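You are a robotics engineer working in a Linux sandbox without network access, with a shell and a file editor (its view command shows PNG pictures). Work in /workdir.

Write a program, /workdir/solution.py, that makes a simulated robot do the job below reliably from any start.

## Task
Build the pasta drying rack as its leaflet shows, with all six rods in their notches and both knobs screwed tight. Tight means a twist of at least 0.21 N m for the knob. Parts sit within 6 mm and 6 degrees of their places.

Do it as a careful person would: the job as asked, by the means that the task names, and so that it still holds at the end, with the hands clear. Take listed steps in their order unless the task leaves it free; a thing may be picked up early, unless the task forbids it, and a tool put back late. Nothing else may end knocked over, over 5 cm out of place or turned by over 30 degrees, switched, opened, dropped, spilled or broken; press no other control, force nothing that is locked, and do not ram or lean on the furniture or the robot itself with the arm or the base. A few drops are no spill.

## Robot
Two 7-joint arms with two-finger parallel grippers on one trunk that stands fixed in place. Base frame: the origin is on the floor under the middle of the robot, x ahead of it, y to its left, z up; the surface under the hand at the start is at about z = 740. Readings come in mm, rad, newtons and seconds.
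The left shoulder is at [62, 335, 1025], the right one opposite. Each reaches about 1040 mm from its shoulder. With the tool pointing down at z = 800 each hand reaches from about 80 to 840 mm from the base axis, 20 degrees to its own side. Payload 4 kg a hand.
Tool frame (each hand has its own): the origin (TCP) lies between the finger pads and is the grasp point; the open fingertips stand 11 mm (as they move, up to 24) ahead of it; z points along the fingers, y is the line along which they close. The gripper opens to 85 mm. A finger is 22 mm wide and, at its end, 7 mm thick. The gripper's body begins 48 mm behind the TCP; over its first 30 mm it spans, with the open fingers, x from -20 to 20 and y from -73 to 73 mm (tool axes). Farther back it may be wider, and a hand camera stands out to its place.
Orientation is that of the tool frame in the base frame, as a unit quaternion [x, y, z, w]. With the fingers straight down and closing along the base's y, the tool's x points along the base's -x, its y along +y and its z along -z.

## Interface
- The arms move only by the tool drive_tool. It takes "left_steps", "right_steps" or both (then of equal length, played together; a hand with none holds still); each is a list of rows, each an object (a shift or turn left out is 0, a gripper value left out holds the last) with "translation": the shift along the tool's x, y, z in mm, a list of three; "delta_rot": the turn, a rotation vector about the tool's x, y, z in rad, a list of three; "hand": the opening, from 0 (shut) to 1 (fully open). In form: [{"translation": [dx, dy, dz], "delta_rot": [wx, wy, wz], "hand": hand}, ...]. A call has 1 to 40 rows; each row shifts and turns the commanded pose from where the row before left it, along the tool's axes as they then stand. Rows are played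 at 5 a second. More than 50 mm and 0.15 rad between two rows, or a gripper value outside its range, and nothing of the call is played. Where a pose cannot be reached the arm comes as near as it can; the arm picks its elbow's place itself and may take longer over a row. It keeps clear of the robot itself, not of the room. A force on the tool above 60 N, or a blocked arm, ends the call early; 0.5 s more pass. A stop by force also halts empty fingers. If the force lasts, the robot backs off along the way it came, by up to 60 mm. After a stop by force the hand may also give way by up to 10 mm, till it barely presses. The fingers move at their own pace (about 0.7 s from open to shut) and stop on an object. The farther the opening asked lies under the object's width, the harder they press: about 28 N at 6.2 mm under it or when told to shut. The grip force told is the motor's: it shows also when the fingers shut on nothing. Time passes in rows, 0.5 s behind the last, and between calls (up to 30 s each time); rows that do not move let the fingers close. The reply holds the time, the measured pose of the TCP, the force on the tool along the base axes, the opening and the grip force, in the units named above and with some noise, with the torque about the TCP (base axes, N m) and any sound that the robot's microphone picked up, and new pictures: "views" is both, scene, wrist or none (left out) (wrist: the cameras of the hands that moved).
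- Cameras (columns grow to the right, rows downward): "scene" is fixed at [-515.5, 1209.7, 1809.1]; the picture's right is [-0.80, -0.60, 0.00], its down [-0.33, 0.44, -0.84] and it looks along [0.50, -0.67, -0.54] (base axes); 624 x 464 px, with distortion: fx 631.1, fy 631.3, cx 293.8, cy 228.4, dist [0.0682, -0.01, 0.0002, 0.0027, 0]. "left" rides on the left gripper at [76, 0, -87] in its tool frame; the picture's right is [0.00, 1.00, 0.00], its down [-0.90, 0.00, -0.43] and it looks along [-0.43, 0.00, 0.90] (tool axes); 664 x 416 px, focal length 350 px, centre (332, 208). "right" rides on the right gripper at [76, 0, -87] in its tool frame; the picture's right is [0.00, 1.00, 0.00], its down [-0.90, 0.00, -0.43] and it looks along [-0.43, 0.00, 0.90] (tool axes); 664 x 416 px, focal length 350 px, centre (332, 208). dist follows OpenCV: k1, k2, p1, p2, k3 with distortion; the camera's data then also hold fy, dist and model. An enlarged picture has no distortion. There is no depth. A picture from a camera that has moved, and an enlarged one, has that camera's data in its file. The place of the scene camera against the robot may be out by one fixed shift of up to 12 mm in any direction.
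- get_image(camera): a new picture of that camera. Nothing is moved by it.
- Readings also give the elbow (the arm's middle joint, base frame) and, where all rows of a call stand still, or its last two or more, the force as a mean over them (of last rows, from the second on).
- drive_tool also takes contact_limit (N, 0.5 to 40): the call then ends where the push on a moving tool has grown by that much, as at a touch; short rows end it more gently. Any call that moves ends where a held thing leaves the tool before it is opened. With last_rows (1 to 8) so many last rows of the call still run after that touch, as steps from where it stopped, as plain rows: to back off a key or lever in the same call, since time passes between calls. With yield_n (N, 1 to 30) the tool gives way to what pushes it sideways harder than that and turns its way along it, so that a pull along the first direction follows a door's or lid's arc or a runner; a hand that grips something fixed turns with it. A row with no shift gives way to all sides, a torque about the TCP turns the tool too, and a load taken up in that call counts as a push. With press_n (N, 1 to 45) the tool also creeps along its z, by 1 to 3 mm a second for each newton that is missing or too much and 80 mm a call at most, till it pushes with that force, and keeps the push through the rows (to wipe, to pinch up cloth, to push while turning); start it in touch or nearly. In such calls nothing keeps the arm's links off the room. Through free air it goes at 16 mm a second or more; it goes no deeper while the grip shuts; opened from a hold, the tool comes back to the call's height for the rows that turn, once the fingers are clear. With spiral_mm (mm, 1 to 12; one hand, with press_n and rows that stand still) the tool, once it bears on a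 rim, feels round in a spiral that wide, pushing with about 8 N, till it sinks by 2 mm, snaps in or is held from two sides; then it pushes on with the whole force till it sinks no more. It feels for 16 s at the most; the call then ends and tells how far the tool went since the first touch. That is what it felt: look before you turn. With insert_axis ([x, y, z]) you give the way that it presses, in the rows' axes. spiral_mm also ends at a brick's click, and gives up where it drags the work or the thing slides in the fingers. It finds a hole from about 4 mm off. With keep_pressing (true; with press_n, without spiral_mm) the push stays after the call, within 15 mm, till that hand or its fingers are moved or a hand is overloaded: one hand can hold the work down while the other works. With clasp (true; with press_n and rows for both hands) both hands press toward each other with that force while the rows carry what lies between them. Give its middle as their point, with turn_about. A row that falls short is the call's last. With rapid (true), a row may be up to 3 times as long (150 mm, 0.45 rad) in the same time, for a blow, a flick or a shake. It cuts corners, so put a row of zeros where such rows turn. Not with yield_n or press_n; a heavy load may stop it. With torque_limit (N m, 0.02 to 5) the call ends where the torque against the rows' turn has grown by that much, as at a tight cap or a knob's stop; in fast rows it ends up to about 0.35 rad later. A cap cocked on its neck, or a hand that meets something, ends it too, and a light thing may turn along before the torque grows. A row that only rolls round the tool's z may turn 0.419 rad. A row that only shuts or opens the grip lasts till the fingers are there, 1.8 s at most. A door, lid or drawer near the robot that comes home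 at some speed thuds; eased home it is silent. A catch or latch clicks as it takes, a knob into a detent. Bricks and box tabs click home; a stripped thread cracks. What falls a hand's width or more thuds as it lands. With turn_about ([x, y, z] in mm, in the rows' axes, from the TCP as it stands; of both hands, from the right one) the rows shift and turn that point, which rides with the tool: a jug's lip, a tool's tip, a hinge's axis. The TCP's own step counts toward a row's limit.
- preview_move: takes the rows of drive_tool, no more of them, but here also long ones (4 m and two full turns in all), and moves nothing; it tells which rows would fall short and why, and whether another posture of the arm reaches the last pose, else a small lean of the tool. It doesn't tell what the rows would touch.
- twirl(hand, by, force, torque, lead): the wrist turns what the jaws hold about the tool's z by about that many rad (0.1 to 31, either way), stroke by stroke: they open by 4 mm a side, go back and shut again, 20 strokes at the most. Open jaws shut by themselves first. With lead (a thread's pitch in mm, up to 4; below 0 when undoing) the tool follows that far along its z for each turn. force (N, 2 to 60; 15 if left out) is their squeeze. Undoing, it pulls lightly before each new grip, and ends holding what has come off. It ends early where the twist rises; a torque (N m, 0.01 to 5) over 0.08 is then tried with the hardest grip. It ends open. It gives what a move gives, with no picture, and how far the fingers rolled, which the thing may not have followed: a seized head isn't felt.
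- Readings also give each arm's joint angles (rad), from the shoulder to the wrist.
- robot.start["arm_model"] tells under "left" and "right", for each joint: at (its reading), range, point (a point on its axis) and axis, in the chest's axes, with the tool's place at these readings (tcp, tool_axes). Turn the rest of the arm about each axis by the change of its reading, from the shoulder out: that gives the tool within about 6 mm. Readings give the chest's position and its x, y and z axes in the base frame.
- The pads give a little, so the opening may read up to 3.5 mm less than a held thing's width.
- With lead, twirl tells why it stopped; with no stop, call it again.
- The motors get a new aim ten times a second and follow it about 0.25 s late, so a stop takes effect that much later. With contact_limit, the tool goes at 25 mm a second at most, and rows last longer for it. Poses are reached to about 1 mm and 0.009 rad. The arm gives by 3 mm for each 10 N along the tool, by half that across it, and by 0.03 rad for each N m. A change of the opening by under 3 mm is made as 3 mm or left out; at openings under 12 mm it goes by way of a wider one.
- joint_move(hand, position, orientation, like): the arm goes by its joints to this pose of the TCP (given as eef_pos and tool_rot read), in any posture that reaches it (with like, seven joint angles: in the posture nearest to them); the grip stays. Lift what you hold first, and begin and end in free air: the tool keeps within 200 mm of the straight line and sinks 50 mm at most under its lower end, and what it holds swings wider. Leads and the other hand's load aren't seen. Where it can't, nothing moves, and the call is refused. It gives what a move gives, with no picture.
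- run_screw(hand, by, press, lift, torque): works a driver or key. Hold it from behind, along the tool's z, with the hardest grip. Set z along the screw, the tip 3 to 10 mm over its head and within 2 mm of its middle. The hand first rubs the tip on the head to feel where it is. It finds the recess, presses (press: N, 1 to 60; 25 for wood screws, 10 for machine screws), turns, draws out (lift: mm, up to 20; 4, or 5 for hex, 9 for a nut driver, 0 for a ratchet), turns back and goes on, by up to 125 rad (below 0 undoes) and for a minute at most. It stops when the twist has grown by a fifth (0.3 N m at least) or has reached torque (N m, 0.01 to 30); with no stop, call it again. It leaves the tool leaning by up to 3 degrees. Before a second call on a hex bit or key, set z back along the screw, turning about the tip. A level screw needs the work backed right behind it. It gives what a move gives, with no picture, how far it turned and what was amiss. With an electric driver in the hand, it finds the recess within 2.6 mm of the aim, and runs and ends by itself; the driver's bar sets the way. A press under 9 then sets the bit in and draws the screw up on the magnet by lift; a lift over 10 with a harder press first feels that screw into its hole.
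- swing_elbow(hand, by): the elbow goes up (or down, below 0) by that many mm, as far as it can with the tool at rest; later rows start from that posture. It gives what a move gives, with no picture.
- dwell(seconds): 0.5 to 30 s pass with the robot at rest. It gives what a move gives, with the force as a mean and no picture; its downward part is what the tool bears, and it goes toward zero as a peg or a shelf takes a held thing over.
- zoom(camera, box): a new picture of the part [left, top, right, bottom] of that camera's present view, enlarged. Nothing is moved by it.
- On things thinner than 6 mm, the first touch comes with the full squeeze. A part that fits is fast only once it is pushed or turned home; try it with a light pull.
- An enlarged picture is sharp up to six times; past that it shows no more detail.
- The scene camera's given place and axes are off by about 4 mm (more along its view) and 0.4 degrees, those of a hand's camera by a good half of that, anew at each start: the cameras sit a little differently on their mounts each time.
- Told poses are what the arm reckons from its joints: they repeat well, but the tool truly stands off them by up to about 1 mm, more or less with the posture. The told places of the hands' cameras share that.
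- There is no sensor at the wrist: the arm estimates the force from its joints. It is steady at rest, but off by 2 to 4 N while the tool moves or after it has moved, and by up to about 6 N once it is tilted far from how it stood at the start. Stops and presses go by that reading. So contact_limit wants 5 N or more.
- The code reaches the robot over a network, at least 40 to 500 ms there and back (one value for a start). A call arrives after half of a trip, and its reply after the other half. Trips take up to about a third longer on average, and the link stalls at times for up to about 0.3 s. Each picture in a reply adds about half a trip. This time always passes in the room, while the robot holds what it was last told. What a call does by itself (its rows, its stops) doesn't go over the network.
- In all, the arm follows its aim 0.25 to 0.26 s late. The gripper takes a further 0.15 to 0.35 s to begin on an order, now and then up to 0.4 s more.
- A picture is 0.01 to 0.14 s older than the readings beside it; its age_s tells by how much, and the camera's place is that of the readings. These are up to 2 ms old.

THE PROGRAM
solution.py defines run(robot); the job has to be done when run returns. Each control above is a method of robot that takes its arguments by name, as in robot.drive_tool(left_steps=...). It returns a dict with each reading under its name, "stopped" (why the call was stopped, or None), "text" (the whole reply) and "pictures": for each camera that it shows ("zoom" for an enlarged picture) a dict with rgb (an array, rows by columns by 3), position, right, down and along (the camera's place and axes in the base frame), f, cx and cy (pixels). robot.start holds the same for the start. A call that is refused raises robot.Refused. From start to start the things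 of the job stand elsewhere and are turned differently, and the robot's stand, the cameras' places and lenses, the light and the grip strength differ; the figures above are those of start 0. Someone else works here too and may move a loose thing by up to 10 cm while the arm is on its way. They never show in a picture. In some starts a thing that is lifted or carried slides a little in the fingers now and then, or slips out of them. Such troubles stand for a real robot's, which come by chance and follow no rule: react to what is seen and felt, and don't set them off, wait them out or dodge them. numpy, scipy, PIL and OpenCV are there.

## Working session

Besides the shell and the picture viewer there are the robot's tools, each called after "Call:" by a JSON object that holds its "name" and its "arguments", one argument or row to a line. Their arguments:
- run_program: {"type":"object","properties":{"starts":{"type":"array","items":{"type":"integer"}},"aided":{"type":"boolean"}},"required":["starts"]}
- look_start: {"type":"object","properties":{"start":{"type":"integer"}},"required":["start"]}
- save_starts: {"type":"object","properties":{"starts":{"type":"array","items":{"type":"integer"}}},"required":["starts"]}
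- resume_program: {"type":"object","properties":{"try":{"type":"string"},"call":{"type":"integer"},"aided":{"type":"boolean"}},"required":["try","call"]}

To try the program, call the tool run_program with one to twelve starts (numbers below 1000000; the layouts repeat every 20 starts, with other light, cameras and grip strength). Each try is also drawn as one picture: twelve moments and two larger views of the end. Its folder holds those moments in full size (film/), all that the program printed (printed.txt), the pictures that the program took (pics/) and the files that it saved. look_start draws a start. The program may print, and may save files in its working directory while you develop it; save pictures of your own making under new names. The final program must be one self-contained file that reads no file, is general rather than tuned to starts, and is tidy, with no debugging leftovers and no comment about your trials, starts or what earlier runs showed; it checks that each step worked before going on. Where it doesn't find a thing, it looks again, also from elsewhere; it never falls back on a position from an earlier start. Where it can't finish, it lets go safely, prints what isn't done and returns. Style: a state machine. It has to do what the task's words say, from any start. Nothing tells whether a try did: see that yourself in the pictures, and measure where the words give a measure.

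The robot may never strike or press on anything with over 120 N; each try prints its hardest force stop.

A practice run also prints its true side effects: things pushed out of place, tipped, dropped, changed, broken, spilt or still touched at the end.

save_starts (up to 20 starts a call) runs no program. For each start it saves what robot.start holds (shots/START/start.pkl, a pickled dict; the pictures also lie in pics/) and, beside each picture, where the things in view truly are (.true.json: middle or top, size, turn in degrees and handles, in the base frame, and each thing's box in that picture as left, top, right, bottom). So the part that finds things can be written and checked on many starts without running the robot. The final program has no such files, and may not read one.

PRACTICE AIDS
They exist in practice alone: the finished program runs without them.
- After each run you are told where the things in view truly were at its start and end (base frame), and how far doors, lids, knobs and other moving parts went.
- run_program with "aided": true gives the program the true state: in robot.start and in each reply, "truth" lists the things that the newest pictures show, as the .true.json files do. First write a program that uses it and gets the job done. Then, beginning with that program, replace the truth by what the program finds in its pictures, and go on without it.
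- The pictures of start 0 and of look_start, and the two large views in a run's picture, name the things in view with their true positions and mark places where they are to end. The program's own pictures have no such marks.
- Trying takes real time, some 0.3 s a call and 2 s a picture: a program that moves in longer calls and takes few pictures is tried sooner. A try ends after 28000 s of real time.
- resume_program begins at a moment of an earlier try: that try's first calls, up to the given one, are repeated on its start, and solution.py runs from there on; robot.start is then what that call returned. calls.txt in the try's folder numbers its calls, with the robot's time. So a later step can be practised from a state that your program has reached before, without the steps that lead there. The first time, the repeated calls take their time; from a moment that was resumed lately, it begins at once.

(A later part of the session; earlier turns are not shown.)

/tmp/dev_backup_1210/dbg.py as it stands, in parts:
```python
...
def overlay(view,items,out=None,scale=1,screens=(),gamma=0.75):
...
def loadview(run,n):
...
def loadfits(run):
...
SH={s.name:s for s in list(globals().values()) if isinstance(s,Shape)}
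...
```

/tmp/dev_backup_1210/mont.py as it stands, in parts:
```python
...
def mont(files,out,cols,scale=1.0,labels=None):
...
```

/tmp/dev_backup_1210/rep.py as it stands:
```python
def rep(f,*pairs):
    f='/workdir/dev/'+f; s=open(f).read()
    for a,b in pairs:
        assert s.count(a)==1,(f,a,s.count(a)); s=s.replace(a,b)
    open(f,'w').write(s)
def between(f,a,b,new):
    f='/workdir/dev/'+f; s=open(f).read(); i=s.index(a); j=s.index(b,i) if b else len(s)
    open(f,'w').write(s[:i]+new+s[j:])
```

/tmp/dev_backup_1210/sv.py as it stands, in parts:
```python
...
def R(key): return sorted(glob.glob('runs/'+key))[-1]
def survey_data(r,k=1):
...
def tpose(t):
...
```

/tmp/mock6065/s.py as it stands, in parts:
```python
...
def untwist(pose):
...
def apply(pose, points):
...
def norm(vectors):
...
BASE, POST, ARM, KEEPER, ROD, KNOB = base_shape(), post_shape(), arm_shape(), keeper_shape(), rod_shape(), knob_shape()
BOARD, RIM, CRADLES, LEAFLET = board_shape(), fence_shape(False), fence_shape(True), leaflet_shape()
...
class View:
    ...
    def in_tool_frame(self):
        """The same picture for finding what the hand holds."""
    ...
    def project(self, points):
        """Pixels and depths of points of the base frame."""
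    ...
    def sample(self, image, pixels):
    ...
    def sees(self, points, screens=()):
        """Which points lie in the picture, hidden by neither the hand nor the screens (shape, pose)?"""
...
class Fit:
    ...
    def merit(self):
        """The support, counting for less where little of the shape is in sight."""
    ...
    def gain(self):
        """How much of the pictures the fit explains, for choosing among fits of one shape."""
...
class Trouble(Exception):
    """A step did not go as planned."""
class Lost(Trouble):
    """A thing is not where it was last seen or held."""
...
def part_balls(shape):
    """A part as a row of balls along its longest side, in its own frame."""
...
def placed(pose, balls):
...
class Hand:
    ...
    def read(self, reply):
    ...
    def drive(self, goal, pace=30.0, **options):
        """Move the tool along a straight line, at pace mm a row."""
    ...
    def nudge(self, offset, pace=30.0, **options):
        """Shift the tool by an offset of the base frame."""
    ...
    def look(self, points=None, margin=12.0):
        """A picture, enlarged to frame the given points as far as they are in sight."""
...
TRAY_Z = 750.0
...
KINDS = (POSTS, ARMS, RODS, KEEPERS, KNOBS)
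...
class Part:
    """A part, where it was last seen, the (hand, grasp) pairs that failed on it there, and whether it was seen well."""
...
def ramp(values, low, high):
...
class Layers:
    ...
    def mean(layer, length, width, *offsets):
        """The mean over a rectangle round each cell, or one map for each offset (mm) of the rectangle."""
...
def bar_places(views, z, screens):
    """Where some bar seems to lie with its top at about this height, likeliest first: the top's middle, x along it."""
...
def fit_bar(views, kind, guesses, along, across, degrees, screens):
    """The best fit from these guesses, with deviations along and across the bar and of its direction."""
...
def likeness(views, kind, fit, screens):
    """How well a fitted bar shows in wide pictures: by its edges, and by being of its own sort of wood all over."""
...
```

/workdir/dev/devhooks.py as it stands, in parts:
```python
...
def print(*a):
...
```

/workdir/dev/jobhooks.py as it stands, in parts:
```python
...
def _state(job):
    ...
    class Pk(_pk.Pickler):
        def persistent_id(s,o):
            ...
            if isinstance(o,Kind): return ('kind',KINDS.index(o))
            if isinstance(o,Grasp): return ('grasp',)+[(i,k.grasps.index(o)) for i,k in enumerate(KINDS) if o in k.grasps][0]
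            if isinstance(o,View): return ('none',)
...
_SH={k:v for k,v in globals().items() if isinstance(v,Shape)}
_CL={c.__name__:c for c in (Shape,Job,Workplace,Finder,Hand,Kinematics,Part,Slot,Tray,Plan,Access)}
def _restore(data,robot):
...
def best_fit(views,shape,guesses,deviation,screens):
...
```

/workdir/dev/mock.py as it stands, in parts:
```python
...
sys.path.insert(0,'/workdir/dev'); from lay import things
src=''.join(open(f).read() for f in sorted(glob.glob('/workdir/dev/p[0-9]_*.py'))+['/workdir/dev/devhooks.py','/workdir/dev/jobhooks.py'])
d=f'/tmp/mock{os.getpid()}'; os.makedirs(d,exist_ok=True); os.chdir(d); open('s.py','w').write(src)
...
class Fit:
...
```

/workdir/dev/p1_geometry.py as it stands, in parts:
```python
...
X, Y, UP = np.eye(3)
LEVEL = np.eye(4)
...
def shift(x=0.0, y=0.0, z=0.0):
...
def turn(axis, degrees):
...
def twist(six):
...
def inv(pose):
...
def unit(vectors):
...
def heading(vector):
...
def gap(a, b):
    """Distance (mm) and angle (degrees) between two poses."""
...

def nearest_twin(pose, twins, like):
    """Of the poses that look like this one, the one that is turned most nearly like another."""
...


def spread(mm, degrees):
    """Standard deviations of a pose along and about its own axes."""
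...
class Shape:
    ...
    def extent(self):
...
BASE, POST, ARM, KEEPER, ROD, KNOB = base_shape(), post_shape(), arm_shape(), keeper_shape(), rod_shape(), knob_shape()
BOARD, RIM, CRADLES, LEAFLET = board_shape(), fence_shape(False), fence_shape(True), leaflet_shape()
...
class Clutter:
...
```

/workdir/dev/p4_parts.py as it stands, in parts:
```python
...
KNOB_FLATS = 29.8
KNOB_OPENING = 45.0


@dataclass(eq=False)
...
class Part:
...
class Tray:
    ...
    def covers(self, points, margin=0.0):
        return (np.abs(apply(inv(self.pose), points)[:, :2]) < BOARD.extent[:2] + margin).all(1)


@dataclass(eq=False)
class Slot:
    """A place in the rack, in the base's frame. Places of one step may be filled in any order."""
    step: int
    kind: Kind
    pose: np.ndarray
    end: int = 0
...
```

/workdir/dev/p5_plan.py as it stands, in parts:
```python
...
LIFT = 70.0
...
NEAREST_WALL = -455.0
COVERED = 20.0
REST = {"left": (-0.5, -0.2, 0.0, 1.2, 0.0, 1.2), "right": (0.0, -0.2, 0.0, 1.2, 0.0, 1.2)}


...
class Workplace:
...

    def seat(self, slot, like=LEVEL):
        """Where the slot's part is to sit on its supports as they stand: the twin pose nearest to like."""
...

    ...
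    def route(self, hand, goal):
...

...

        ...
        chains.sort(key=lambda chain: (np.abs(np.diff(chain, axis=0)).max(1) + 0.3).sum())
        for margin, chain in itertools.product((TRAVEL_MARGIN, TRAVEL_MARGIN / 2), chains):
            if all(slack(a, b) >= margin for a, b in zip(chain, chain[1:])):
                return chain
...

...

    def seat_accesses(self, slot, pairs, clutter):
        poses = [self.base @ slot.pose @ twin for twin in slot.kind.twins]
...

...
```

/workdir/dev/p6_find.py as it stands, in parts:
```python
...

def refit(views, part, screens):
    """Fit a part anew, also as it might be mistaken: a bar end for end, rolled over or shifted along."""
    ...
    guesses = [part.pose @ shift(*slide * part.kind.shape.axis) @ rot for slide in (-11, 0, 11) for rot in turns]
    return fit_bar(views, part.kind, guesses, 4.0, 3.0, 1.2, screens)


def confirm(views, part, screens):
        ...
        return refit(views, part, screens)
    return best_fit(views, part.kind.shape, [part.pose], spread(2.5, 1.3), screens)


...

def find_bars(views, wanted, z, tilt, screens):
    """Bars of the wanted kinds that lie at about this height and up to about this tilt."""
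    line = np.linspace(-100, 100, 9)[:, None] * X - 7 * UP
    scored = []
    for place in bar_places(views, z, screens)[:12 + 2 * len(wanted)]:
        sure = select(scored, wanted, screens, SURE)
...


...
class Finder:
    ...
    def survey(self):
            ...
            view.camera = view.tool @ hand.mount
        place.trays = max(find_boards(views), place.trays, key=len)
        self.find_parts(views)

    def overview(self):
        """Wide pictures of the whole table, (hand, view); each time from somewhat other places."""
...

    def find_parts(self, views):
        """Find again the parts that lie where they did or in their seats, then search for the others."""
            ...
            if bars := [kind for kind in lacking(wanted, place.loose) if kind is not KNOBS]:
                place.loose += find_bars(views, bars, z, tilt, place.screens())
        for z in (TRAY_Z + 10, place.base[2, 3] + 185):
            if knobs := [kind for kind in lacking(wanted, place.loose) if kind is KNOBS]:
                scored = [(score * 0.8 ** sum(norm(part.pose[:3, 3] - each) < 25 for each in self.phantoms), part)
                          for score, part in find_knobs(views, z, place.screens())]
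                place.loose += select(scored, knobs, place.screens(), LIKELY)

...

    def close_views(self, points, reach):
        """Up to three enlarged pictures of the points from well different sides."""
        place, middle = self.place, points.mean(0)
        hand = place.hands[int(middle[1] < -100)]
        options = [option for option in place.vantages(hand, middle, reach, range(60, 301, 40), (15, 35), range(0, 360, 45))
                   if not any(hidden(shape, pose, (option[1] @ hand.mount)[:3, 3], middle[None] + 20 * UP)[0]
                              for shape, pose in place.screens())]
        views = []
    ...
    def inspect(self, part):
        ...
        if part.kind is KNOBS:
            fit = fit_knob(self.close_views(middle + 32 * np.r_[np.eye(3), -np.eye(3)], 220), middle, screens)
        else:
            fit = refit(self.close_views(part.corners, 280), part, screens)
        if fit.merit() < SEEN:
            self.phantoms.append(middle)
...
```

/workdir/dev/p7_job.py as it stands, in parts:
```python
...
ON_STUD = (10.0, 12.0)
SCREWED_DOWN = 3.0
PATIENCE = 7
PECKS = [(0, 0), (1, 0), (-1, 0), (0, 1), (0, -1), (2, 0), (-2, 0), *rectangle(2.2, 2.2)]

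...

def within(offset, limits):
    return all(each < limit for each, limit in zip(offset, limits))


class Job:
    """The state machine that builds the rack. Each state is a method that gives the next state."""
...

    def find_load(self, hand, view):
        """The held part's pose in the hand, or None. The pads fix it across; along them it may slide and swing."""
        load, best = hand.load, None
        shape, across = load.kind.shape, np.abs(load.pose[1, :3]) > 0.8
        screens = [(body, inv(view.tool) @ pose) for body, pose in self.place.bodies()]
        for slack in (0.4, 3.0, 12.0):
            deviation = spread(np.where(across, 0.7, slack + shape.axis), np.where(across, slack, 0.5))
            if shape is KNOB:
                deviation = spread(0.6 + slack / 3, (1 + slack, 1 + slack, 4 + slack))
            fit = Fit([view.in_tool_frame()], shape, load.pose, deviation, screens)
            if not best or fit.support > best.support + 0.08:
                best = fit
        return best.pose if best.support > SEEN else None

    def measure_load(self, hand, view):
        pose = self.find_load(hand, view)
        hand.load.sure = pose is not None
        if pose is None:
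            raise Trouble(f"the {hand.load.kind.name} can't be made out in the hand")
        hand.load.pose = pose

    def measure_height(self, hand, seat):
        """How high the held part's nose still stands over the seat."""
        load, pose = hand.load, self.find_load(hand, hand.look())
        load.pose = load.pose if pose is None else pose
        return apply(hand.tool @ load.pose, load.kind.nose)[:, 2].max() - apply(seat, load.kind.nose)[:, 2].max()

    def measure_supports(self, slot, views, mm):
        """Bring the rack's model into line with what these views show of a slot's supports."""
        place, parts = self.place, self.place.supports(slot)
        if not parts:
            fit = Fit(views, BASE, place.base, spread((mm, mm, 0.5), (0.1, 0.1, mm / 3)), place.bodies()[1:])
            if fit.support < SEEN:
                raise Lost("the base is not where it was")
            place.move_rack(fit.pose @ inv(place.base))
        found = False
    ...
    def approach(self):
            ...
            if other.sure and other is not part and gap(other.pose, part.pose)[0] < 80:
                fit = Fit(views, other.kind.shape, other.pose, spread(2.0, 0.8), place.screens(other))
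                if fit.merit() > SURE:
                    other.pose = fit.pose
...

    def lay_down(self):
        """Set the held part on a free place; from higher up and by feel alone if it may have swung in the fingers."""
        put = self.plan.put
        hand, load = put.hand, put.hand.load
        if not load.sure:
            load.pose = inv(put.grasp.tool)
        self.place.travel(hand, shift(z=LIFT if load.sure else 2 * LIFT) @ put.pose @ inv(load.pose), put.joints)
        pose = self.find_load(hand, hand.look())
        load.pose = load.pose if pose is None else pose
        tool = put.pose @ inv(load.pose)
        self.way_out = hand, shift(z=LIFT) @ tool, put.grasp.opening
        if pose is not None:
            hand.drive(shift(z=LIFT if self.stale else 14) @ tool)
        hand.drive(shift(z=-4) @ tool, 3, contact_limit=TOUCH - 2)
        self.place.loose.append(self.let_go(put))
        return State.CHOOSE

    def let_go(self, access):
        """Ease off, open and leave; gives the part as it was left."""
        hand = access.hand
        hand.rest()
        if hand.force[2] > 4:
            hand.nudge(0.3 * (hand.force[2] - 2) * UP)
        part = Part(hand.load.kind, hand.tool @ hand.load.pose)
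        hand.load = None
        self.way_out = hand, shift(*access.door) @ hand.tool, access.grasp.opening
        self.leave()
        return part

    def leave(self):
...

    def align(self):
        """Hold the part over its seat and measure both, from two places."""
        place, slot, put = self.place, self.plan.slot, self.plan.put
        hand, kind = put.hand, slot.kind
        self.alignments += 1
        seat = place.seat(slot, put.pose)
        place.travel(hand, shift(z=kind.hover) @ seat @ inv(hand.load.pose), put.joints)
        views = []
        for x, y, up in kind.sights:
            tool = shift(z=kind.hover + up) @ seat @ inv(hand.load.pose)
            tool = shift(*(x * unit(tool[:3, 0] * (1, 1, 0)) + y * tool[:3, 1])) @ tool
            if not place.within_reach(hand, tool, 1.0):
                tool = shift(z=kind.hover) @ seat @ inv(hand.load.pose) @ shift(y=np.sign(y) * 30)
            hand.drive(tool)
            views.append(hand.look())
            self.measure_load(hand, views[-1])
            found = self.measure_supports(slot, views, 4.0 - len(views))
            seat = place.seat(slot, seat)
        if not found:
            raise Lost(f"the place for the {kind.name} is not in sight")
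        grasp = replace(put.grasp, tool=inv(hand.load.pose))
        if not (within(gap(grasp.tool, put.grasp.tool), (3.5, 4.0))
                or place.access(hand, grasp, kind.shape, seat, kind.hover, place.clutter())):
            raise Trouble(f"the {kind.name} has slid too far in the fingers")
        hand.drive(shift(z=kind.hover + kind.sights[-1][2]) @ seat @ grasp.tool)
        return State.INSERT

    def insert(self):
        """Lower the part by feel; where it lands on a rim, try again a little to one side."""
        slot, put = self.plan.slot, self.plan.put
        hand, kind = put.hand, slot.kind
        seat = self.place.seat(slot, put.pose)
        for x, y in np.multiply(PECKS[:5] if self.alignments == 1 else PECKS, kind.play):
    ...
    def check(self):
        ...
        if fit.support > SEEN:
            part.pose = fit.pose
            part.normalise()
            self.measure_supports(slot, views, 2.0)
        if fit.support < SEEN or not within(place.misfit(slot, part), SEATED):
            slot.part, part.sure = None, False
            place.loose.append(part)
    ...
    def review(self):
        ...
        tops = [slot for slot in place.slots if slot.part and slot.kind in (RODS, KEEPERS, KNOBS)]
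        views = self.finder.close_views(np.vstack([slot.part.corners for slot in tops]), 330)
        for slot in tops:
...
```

```bash
cd /workdir; export OMP_NUM_THREADS=1; cat > dev/t19.py <<'E'
exec(open('dev/sv.py').read())
VERBOSE[0]=False
r=R('020*50')
for k in (1,2):
    D,V=survey_data(r,k); W=_restore(D['state'],None)
    items=[(t['name'],tpose(t)) for t in D['truth'] if t['name'] in('keeper strip','notched arm','post','rod')]
    seen=[]
    for n,(sh,p) in items:
        if any(norm(p[:3,3]-q)<10 for q in seen): continue
        seen.append(p[:3,3])
        kind=[K for K in KINDS if K.shape is sh][0]
        S=[(BASE,W.base),(LEAFLET,W.leaflet)]
        f=fit_bar(V,kind,[p],3,3,1.5,S)
        offsets = np.diag(kind.shape.extent * (1 - kind.shape.axis)) / 2
        points = apply(f.pose, (part_balls(kind.shape)[:, None, :3] + np.r_[offsets, -offsets]).reshape(-1, 3))
        tones = np.vstack([view.sample(view.tones, view.project(points[:, None])[0])[view.sees(points, S), 0] for view in V])
        print(k,n,np.round(p[:3,3]),'sup %.2f merit %.2f like %.2f'%(f.support,f.merit(),likeness(V,kind,f,S)),'tones',np.round(np.median(tones,0),2),'wood %.2f'%ramp(tones[:,0],-0.42,-0.28).mean(), len(tones))
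    if k==1:
        P=bar_places(V,TRAY_Z+19,S); print([np.round(p[:2,3]).tolist() for p in P[:40]])
        ims=[overlay(v,[]) for v in V]; mont(ims,'dev/m1.png',3,0.66,list(range(len(V))))
E
timeout 550 python3 dev/t19.py
```

```text
1 post [441. 373. 764.] sup 0.92 merit 0.92 like 0.91 tones [0.   0.16] wood 0.99 372
1 notched arm [438. 503. 761.] sup 0.83 merit 0.83 like 0.75 tones [-0.18 -0.48] wood 0.90 366
1 keeper strip [ 498. -154.  763.] sup 0.52 merit 0.52 like 0.50 tones [0.01 0.25] wood 0.96 360
1 post [438. 435. 764.] sup 0.84 merit 0.84 like 0.82 tones [0.03 0.17] wood 0.98 372
1 notched arm [360. 591. 761.] sup 0.81 merit 0.81 like 0.62 tones [-0.27 -0.34] wood 0.77 202
1 keeper strip [ 543. -154.  763.] sup 0.55 merit 0.55 like 0.53 tones [-0.01  0.28] wood 0.96 360
1 rod [ 269. -152.  764.] sup 0.74 merit 0.74 like 0.74 tones [-0.04  0.22] wood 1.00 174
1 rod [ 306. -152.  764.] sup 0.66 merit 0.66 like 0.66 tones [-0.02  0.21] wood 1.00 180
1 rod [ 343. -153.  764.] sup 0.56 merit 0.56 like 0.56 tones [-0.01  0.15] wood 1.00 221
1 rod [ 380. -153.  764.] sup 0.60 merit 0.60 like 0.60 tones [-0.02  0.19] wood 1.00 294
1 rod [ 417. -153.  764.] sup 0.54 merit 0.54 like 0.54 tones [-0.    0.18] wood 1.00 333
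1 rod [ 454. -153.  764.] sup 0.53 merit 0.53 like 0.53 tones [-0.01  0.23] wood 1.00 358
[[542.0, -156.0], [500.0, -162.0], [270.0, -154.0], [306.0, -154.0], [344.0, -154.0], [380.0, -154.0], [442.0, 364.0], [438.0, 435.0], [452.0, -156.0], [416.0, -154.0], [438.0, 424.0], [449.0, 506.0], [442.0, 378.0], [448.0, 486.0], [476.0, 316.0], [368.0, 214.0], [371.0, 589.0], [350.0, 214.0], [350.0, 139.0], [444.0, 782.0], [462.0, 334.0], [371.0, 576.0], [343.0, 94.0], [365.0, 104.0], [536.0, 104.0], [539.0, 188.0], [437.0, 19.0], [430.0, 326.0], [369.0, 136.0], [240.0, 456.0], [337.0, 196.0], [412.0, 14.0], [236.0, 548.0], [350.0, 326.0], [235.0, -163.0], [526.0, 190.0], [348.0, -8.0], [457.0, -19.0], [525.0, 113.0], [354.0, 230.0]]
2 post [441. 373. 764.] sup 0.74 merit 0.74 like 0.72 tones [-0.02  0.19] wood 0.98 418
2 notched arm [438. 503. 761.] sup 0.71 merit 0.71 like 0.62 tones [-0.2  -0.47] wood 0.87 444
2 keeper strip [ 498. -154.  763.] sup 0.70 merit 0.70 like 0.66 tones [-0.02  0.36] wood 0.95 293
2 post [438. 436. 764.] sup 0.69 merit 0.69 like 0.68 tones [-0.    0.25] wood 0.98 450
2 notched arm [360. 591. 761.] sup 0.80 merit 0.80 like 0.52 tones [-0.29 -0.25] wood 0.65 239
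2 keeper strip [ 543. -154.  763.] sup 0.71 merit 0.71 like 0.67 tones [-0.04  0.31] wood 0.96 342
2 rod [ 269. -152.  764.] sup 0.84 merit 0.84 like 0.84 tones [-0.05  0.25] wood 1.00 161
2 rod [ 306. -152.  764.] sup 0.80 merit 0.80 like 0.80 tones [-0.02  0.23] wood 1.00 203
2 rod [ 343. -153.  764.] sup 0.77 merit 0.77 like 0.77 tones [-0.01  0.23] wood 1.00 240
2 rod [ 380. -153.  764.] sup 0.76 merit 0.76 like 0.76 tones [-0.01  0.24] wood 1.00 283
2 rod [ 417. -153.  764.] sup 0.71 merit 0.71 like 0.71 tones [-0.01  0.23] wood 1.00 276
2 rod [ 454. -153.  764.] sup 0.66 merit 0.66 like 0.66 tones [-0.01  0.28] wood 1.00 280
```

View /workdir/dev/m1.png

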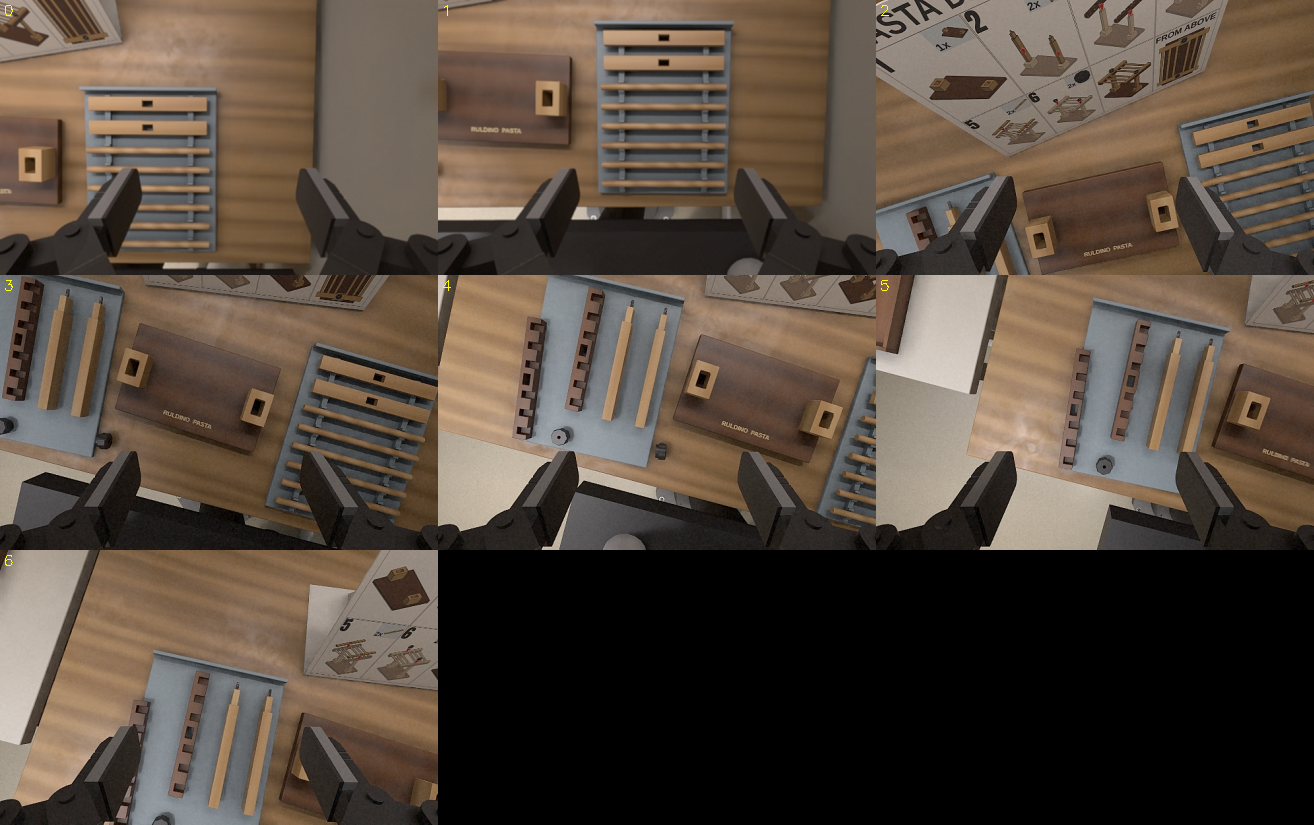

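```bash
cd /workdir; export OMP_NUM_THREADS=1; cat > dev/x2.py <<'E'
import sys; sys.path.insert(0,'dev')
from rep import *
rep('p4_parts.py',
('''KNOB_OPENING = 45.0
''','''KNOB_OPENING = 45.0
CRADLE_X = np.arange(-141.0, 45.0, 37.0)
'''),
('''        return (np.abs(apply(inv(self.pose), points)[:, :2]) < BOARD.extent[:2] + margin).all(1)
''','''        return (np.abs(apply(inv(self.pose), points)[:, :2]) < BOARD.extent[:2] + margin).all(1)

    def line_up(self, parts):
        """The rim's parallel edges are easily mistaken for each other; rods in their cradles settle its place."""
        rods = [apply(inv(self.pose), part.pose[:3, 3]) for part in parts if part.kind is RODS]
        misses = [min(x - CRADLE_X, key=abs) for x, y, z in rods if abs(y) < 20 and z < 25]
        if self.fence is CRADLES and len(misses) > 2:
            self.pose = self.pose @ shift(np.median(misses))
'''))
rep('p6_find.py',
('''def refit(views, part, screens):''','''def levelled(views, fit, screens):
    """A bar's roll shows poorly, and one that lies mostly lies on a side: prefer such a fit if it is about as good."""
    shape, up = fit.shape, fit.pose[2, :3]
    if shape is ROD or abs(up @ shape.axis) > 0.5:
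        return fit
    sides = np.eye(3)[shape.axis == 0]
    roll = np.radians((heading(sides @ up) + 45) % 90 - 45)
    guess = fit.pose @ twist(np.r_[0, 0, 0, roll * np.cross(*sides)])
    level = best_fit(views, shape, [guess], spread(3.5, 1.0 - 0.3 * shape.axis), screens)
    return level if level.gain() > 0.85 * fit.gain() else fit


def refit(views, part, screens):'''),
('''    return fit_bar(views, part.kind, guesses, 4.0, 3.0, 1.2, screens)
''','''    return levelled(views, fit_bar(views, part.kind, guesses, 4.0, 3.0, 1.2, screens), screens)
'''),
('''    return best_fit(views, part.kind.shape, [part.pose], spread(2.5, 1.3), screens)
''','''    return levelled(views, best_fit(views, part.kind.shape, [part.pose], spread(2.5, 1.3), screens), screens)
'''),
('''def find_bars(views, wanted, z, tilt, screens):
    """Bars of the wanted kinds that lie at about this height and up to about this tilt."""
    line = np.linspace(-100, 100, 9)[:, None] * X - 7 * UP
    scored = []
''','''def find_bars(views, wanted, z, tilt, screens, rivals):
    """Bars of the wanted kinds at about this height and up to about this tilt, or better ones of the scored rivals."""
    line = np.linspace(-100, 100, 9)[:, None] * X - 7 * UP
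    scored = list(rivals)
'''),
('''        place.trays = max(find_boards(views), place.trays, key=len)
        self.find_parts(views)
''','''        self.find_parts(views)
        self.find_trays(views)
'''),
('''    def find_parts(self, views):''','''    def find_trays(self, views):
        known = {tray.fence: tray for tray in self.place.trays}
        for tray in find_boards(views):
            if tray.fence not in known or gap(tray.pose, known[tray.fence].pose)[0] > 10:
                known[tray.fence] = tray
                tray.line_up(self.place.loose)
        self.place.trays = list(known.values())

    def find_parts(self, views):'''),
('''                place.loose += find_bars(views, bars, z, tilt, place.screens())
''','''                place.loose += filter(place.holds_up, find_bars(views, bars, z, tilt, place.screens(), scored))
'''),
('''                scored = [(score * 0.8 ** sum(norm(part.pose[:3, 3] - each) < 25 for each in self.phantoms), part)
                          for score, part in find_knobs(views, z, place.screens())]
''','''                scored = [(score * 0.8 ** sum(norm(part.pose[:3, 3] - each) < 25 for each in self.phantoms), part)
                          for score, part in find_knobs(views, z, place.screens()) if place.holds_up(part)]
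'''),
('''    def close_views(self, points, reach):
        """Up to three enlarged pictures of the points from well different sides."""
''','''    def close_views(self, points, reach, screens=()):
        """Up to three enlarged pictures of the points from well different sides, past the screens."""
'''),
('''                   if not any(hidden(shape, pose, (option[1] @ hand.mount)[:3, 3], middle[None] + 20 * UP)[0]
                              for shape, pose in place.screens())]''','''                   if not any(hidden(shape, pose, (option[1] @ hand.mount)[:3, 3], middle[None] + 20 * UP)[0]
                              for shape, pose in screens)]'''),
('''            fit = fit_knob(self.close_views(middle + 32 * np.r_[np.eye(3), -np.eye(3)], 220), middle, screens)
        else:
            fit = refit(self.close_views(part.corners, 280), part, screens)
''','''            fit = fit_knob(self.close_views(middle + 32 * np.r_[np.eye(3), -np.eye(3)], 220, screens), middle, screens)
        else:
            fit = refit(self.close_views(part.corners, 280, screens), part, screens)
'''))
rep('p5_plan.py',
('''    def seat(self, slot, like=LEVEL):''','''    def holds_up(self, part):
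        """Does the part reach down to the table or to another thing, so that it can be resting there?"""
        balls = placed(part.pose, part_balls(part.kind.shape))
        return min((balls[:, 2] - balls[:, 3]).min() - TRAY_Z, Clutter(self.bodies()).gaps(balls).min()) < 20

    def seat(self, slot, like=LEVEL):'''),
('''    def seat_accesses(self, slot, pairs, clutter):''','''    def as_held(self, access, pose, rise):
        """The access for the part as it now sits in the hand; None if it has slid so that there is none."""
        hand, shape = access.hand, access.hand.load.kind.shape
        grasp = replace(access.grasp, tool=inv(hand.load.pose))
        if within(gap(grasp.tool, access.grasp.tool), UNSLID):
            return access
        return None if shape is KNOB else self.access(hand, grasp, shape, pose, rise, self.clutter())

    def seat_accesses(self, slot, pairs, clutter):'''),
('''COVERED = 20.0
''','''COVERED = 20.0
UNSLID = (3.5, 4.0)
'''),
('''        for margin, chain in itertools.product((TRAVEL_MARGIN, TRAVEL_MARGIN / 2), chains):
''','''        margins = TRAVEL_MARGIN * np.array((1.7, 1, 0.5) if hand.load else (1, 0.5))
        for margin, chain in itertools.product(margins, chains):
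'''))
rep('p1_geometry.py',
('''def nearest_twin(''','''def within(offset, limits):
    return all(each < limit for each, limit in zip(offset, limits))


def nearest_twin('''))
rep('p7_job.py',
('''def within(offset, limits):
    return all(each < limit for each, limit in zip(offset, limits))


''',''),
('''SCREWED_DOWN = 3.0
''','''SCREWED_DOWN = 3.0
HEADROOM = 45.0
'''))
between('p7_job.py','    def find_load(','    def measure_height(','''    def find_load(self, hand, view):
        """The held part's pose in the hand, or None. The pads fix it across; along them it may slide and swing."""
        load, views = hand.load, [view.in_tool_frame()]
        shape, across = load.kind.shape, np.abs(load.pose[1, :3]) > 0.8
        screens = [(body, inv(view.tool) @ pose) for body, pose in self.place.bodies()]

        def deviation(slack):
            if shape is KNOB:
                return spread(0.6 + slack / 3, (1 + slack, 1 + slack, 4 + slack))
            return spread(np.where(across, 0.7, slack + shape.axis), np.where(across, slack, 0.5))

        best = unmoved = Fit(views, shape, load.pose, deviation(0.4), screens)
        for slack in (3.0, 12.0):
            fit = Fit(views, shape, load.pose, deviation(slack), screens)
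            best = fit if fit.support > best.support + 0.08 else best
        if unmoved.support < SURE and shape is not KNOB:
            guesses = [turn("y", swing) @ load.pose @ shift(*slide * shape.axis)
                       for swing in range(-60, 61, 15) for slide in range(-90, 91, 15)]
            fit = best_fit(views, shape, guesses, deviation(6.0), screens)
            best = fit if fit.support > SURE and fit.gain() > 1.25 * best.gain() else best
        return best.pose if best.support > SEEN else None

    def measure_load(self, hand, view):
        """Bring the held part's pose in the hand up to date; gives how far it has moved, in mm and degrees."""
        before, pose = hand.load.pose, self.find_load(hand, view)
        hand.load.sure = pose is not None
        if pose is None:
            raise Trouble(f"the {hand.load.kind.name} can't be made out in the hand")
        hand.load.pose = pose
        return gap(before, pose)

''')
rep('p7_job.py',
('''            if fit.support < SEEN:
                raise Lost("the base is not where it was")
''','''            if fit.length < IN_SIGHT:
                return False
            if fit.support < SEEN:
                raise Lost("the base is not where it was")
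'''),
('''                fit = Fit(views, other.kind.shape, other.pose, spread(2.0, 0.8), place.screens(other))
''','''                fit = confirm(views, other, place.screens(other))
'''),
('''            part.pose = fit.pose
            part.normalise()
            self.measure_supports(slot, views, 2.0)
''','''            part.pose = fit.pose
            self.measure_supports(slot, views, 2.0)
            part.pose = fit.pose
            part.normalise()
'''),
('''self.finder.close_views(np.vstack([slot.part.corners for slot in tops]), 330)''','''self.finder.close_views(np.vstack([slot.part.corners for slot in tops]), 330, place.screens())'''))
between('p7_job.py','    def lay_down(','    def let_go(','''    def lay_down(self):
        """Set the held part on its free place; by feel alone where its pose in the hand is unknown or allows no better."""
        place, put = self.place, self.plan.put
        hand, load = put.hand, put.hand.load
        tool = put.pose @ put.grasp.tool
        self.come_over(put, tool, LIFT)
        pose = self.find_load(hand, hand.look())
        load.pose = inv(put.grasp.tool) if pose is None else pose
        if pose is not None and (adapted := place.as_held(put, put.pose, LIFT)):
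            put, tool = adapted, put.pose @ inv(pose)
            place.travel(hand, shift(z=LIFT) @ tool, put.joints)
            hand.drive(shift(z=LIFT if self.stale else 14) @ tool)
        else:
            self.stale = True
        self.way_out = hand, shift(z=LIFT) @ tool, put.grasp.opening
        for _ in range(3):
            hand.drive(shift(z=-4) @ tool, 3, contact_limit=TOUCH - 2)
            if hand.tool[2, 3] < tool[2, 3] + 10:
                break
        place.loose.append(self.let_go(put))
        return State.CHOOSE

    def come_over(self, access, tool, height):
        """Carry the load to this height over a pose of the tool or, since it may slide on the way, to well above it."""
        with contextlib.suppress(Blocked):
            return self.place.travel(access.hand, shift(z=height + HEADROOM) @ tool, access.joints)
        self.place.travel(access.hand, shift(z=height) @ tool, access.joints)

''')
between('p7_job.py','    def align(','    def insert(','''    def align(self):
        """Hold the part over its seat and measure both, from two places; begin again if the part slides meanwhile."""
        place, slot, put = self.place, self.plan.slot, self.plan.put
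        hand, kind = put.hand, slot.kind
        self.alignments += 1
        seat = place.seat(slot, put.pose)
        self.come_over(put, seat @ put.grasp.tool, kind.hover)
        self.measure_load(hand, hand.look())
        put = place.as_held(put, seat, kind.hover)
        if not put or self.alignments > 3:
            raise Trouble(f"the {kind.name} has slid too far in the fingers")
        self.plan.put = put
        place.travel(hand, shift(z=kind.hover) @ seat @ inv(hand.load.pose), put.joints)
        views = []
        for x, y, up in kind.sights:
            tool = shift(z=kind.hover + up) @ seat @ inv(hand.load.pose)
            tool = shift(*(x * unit(tool[:3, 0] * (1, 1, 0)) + y * tool[:3, 1])) @ tool
            if not place.within_reach(hand, tool, 1.0):
                tool = shift(z=kind.hover) @ seat @ inv(hand.load.pose) @ shift(y=np.sign(y) * 30)
            hand.drive(tool)
            views.append(hand.look())
            if not within(self.measure_load(hand, views[-1]), (8, 6)):
                hand.nudge(HEADROOM * UP)
                return State.ALIGN
            found = self.measure_supports(slot, views, 4.0 - len(views))
            seat = place.seat(slot, seat)
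        if not found:
            raise Lost(f"the place for the {kind.name} is not in sight")
        hand.drive(shift(z=kind.hover + kind.sights[-1][2]) @ seat @ inv(hand.load.pose))
        return State.INSERT

''')
rep('jobhooks.py',
("if isinstance(o,Grasp): return","if isinstance(o,Grasp) and any(o in k.grasps for k in KINDS): return"),
("Slot,Tray,Plan,Access)}","Slot,Tray,Plan,Access,Grasp)}"))
E
python3 dev/x2.py && dev/build.sh && cat dev/mock.py
```

```text
# offline kinematic dry run: mock.py starts...
import sys,os,pickle,glob,time,numpy as np
sys.path.insert(0,'/workdir/dev'); from lay import things
src=''.join(open(f).read() for f in sorted(glob.glob('/workdir/dev/p[0-9]_*.py'))+['/workdir/dev/devhooks.py','/workdir/dev/jobhooks.py'])
d=f'/tmp/mock{os.getpid()}'; os.makedirs(d,exist_ok=True); os.chdir(d); open('s.py','w').write(src)
exec(compile(src,d+'/s.py','exec'))
class Fit:
    def __init__(s,views,shape,guess,dev,screens=()): s.pose=guess; s.support=1; s.length=500; s.information=np.eye(6); s.shape=shape
    def merit(s): return 1
    gain=merit
calibrate=lambda h,v,s,p,d:p
Finder.survey=_truth_survey
refit=lambda v,p,s:Fit(v,p.kind.shape,p.pose,0)
def _insp(s,p):
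    log('inspect',len(s.close_views(p.corners,220))); p.sure=True; return True
Finder.inspect=_insp
_JOB=[None]; _ji=Job.__init__
def _ji2(s,r): _ji(s,r); _JOB[0]=s
Job.__init__=_ji2
class Mock:
    class Refused(Exception): pass
    def __init__(s,n):
        s.start=pickle.load(open(f'/workdir/shots/{n}/start.pkl','rb')); s.start['truth']=things(n); s.t=0; s.calls=0; s.pics=0
        chest=frame(np.array(s.start['chest axes']).T,s.start['chest position'])
        s.k={h:Kinematics(s.start['arm_model'][h],chest) for h in('left','right')}
        s.q={h:np.array(s.start[h+'_joint angles']) for h in s.k}; s.T={h:s.k[h].forward(s.q[h])[2] for h in s.k}; s.w={h:85 for h in s.k}
    def reply(s,**k):
        s.calls+=1; s.t+=0.3; r=dict(stopped=None,text='',clock=s.t,pictures={}); r.update(k)
        for h in s.k: r.update({h+'_tool_rot':Rotation.from_matrix(s.T[h][:3,:3]).as_quat(),h+'_eef_pos':s.T[h][:3,3],h+'_joint angles':s.q[h],h+'_grip_width':s.w[h],h+'_finger_force':0,h+'_contact_force':[0,0,0],h+'_torque':[0,0,0]})
        return r
    def dwell(s,seconds): s.t+=seconds; return s.reply()
    def joint_move(s,hand,position,orientation,like):
        s.t+=np.abs(s.q[hand]-like).max()/0.33+0.5; s.q[hand]=np.array(like); s.T[hand]=frame(Rotation.from_quat(orientation).as_matrix(),position); return s.reply()
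    def drive_tool(s,left_steps=None,right_steps=None,**o):
        h='left' if left_steps else 'right'; rows=left_steps or right_steps; s.t+=0.5+0.2*len(rows)
        for r in rows:
            assert norm(r.get('translation',[0,0,0]))<=50
            s.T[h]=s.T[h]@twist(np.r_[r.get('translation',[0,0,0]),r.get('delta_rot',[0,0,0])])
            if 'hand' in r: s.w[h]=r['hand']*85 or _JOB[0].plan.pick.grasp.width
            q,_,c=s.k[h].solve(s.T[h]); ch=np.where(np.isfinite(c),np.abs(q-s.q[h]).max(1),np.inf)
            if 'translation' not in r: pass
            elif ch.min()>0.6: _bi.print('  !! drive out of reach',h,show(s.T[h]),sys._getframe(5).f_code.co_name,sys._getframe(6).f_code.co_name)
            else: s.q[h]=q[np.argmin(ch)]
        return s.reply()
    def twirl(s,hand,by,**k): s.t+=30; s.w[hand]=45; return s.reply(stopped='torque')
    def get_image(s,camera): s.pics+=1; return s.reply(pictures=s.start['pictures'])
    def zoom(s,camera,box): s.pics+=1; return s.reply(pictures={'zoom':s.start['pictures'][camera]})
_pk.dump=lambda *a:None; _state=lambda j:b''
if os.environ.get('PATCH'): exec(open('/workdir/'+os.environ['PATCH']).read())
for n in map(int,sys.argv[1:]):
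    m=Mock(n); t=time.time(); run(m); _bi.print(n,'sim %.0f s, calls %d, pics %d, real %.0f s, built %d'%(m.t,m.calls,m.pics,time.time()-t,len(_JOB[0].place.built)),d,flush=True)
```

```bash
cd /workdir; export OMP_NUM_THREADS=1; python3 - <<'E'
import sys; sys.path.insert(0,'dev')
from rep import *
rep('p7_job.py',('''        self.measure_load(hand, hand.look())
        return State.ALIGN if''','''        if not within(self.measure_load(hand, hand.look()), (15, 12)):
            raise Trouble(f"the {part.kind.name} has slid in the fingers")
        return State.ALIGN if'''))
rep('mock.py',("refit=lambda","levelled=lambda v,f,s:f\nrefit=lambda"))
E
cat > dev/t20.py <<'E'
exec(open('dev/sv.py').read())
VERBOSE[0]=False
from types import SimpleNamespace as NS
ims=[]
for r in sorted(glob.glob('runs/020_*')+glob.glob('runs/018_*')):
    F=[f for f in loadfits(r) if f[7]]; seen=set()
    for ns,name,g,dev,pose,scr,sup,inhand in F:
        if ns[0] in seen: continue
        seen.add(ns[0])
        if sup>0.72: continue
        v=loadview(r,ns[0]); kind=[K for K in KINDS if K.shape is SH[name]][0]
        me=NS(place=NS(bodies=lambda:[(SH[a],v.tool@b) for a,b in scr]))
        t=time.time(); p=Job.find_load(me,NS(load=Part(kind,g)),v)
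        print(r[-2:],ns,name,'tight sup %.2f'%sup,None if p is None else np.round(untwist(inv(g)@p)*[1,1,1,57,57,57],1),'%.1fs'%(time.time()-t),flush=True)
        if p is None or not within(gap(g,p),(3,3)): ims.append((r[-2:]+':%d'%ns[0],overlay(v,[(kind.shape,v.tool@(g if p is None else p))])))
mont([i[1] for i in ims],'dev/m1.png',3,0.66,[i[0] for i in ims])
E
timeout 550 python3 dev/t20.py
```

```text
40 [22] post tight sup 0.39 [ 0.1  0.6 35.4  0.3 -0.  -0. ] 1.7s
40 [31] post tight sup 0.39 [  0.2  17.3  33.  -10.9   0.2   0.1] 1.6s
40 [128] rod tight sup 0.56 [ -0.3 -25.5  -3.6  26.7   0.1  -0. ] 2.0s
40 [129] rod tight sup 0.60 [  0.5 -17.   11.   10.4   0.1   0. ] 2.0s
40 [131] rod tight sup 0.68 [ 0.1  0.1  2.   0.2  0.  -0. ] 0.1s
41 [21] post tight sup 0.42 [  0.1 -15.7  32.4  10.8   0.   -0.1] 2.0s
41 [29] post tight sup 0.36 [-0.   0.3 34.7  0.6 -0.   0. ] 1.7s
41 [75] rod tight sup 0.16 None 1.9s
41 [76] rod tight sup 0.63 [ -0.2 -24.8  -0.9  28.   -0.2  -0. ] 2.0s
42 [21] post tight sup 0.40 [ 0.  15.5 32.3 -9.9 -0.  -0.1] 1.7s
42 [29] post tight sup 0.34 [ 0.   1.  34.5  0.1 -0.  -0. ] 1.7s
42 [108] rod tight sup 0.71 [-0.1 -0.  -0.1 -0.1  0.1  0. ] 0.1s
43 [21] post tight sup 0.42 [-0.1  0.3 35.7  0.3  0.1  0. ] 1.8s
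43 [28] post tight sup 0.68 [-0.   0.   0.5 -0.   0.   0. ] 0.0s
43 [29] post tight sup 0.40 [ -0.4  32.3  27.5 -20.4  -0.2   0.2] 1.9s
44 [21] post tight sup 0.40 [ -0.1  17.1  34.3 -10.3  -0.1   0. ] 1.7s
44 [31] post tight sup 0.43 [  0.   17.5  33.8 -10.4  -0.   -0. ] 1.8s
45 [21] post tight sup 0.41 [ 0.2 17.3 34.7 -9.9  0.1 -0. ] 1.8s
45 [39] post tight sup 0.38 [ -0.   18.6  33.3 -10.8  -0.   -0. ] 1.7s
46 [21] post tight sup 0.42 [ 0.4  0.2 35.3 -0.3  0.1 -0. ] 1.8s
46 [41] post tight sup 0.45 [ -0.   15.8  34.3 -10.1  -0.1  -0. ] 2.1s
47 [21] post tight sup 0.48 [-0.  -0.4 35.   0.4 -0.1  0. ] 2.0s
47 [27] post tight sup 0.71 [-0.   0.4  5.4 -2.6  0.  -0. ] 1.6s
47 [31] post tight sup 0.71 [ 0.   0.1 -1.1  0.2 -0.1 -0. ] 0.0s
47 [33] post tight sup 0.66 [-0.   0.1 -1.2  0.2 -0.1  0. ] 0.0s
47 [36] post tight sup 0.45 [-0.2 -0.7 35.1  0.9 -0.1  0. ] 1.6s
50 [28] post tight sup 0.45 [ -0.1  -6.5 -69.3 -26.5  -0.2   0.1] 1.7s
51 [142] knob tight sup 0.66 [-0.3 -0.1  0.1  0.3 -0.4  0.2] 0.1s
51 [160] knob tight sup 0.72 [ 0.2 -0.   0.  -0.2  0.1 -0.8] 0.1s
52 [35] arm tight sup 0.29 [  0.5 -64.  -65.3  47.6  -0.1   0.4] 2.9s
52 [36] arm tight sup 0.30 [ -0.3 -66.8 -68.5  47.3   0.    0.3] 3.3s
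54 [18] post tight sup 0.70 [ 0.1  0.1  0.2  0.1 -0.1 -0. ] 0.0s
54 [19] post tight sup 0.67 [  0.   -0.5 -24.3   3.    0.4   0. ] 0.0s
55 [94] rod tight sup 0.69 [-0.  -0.1 -0.  -0.1 -0.1  0. ] 0.0s
```

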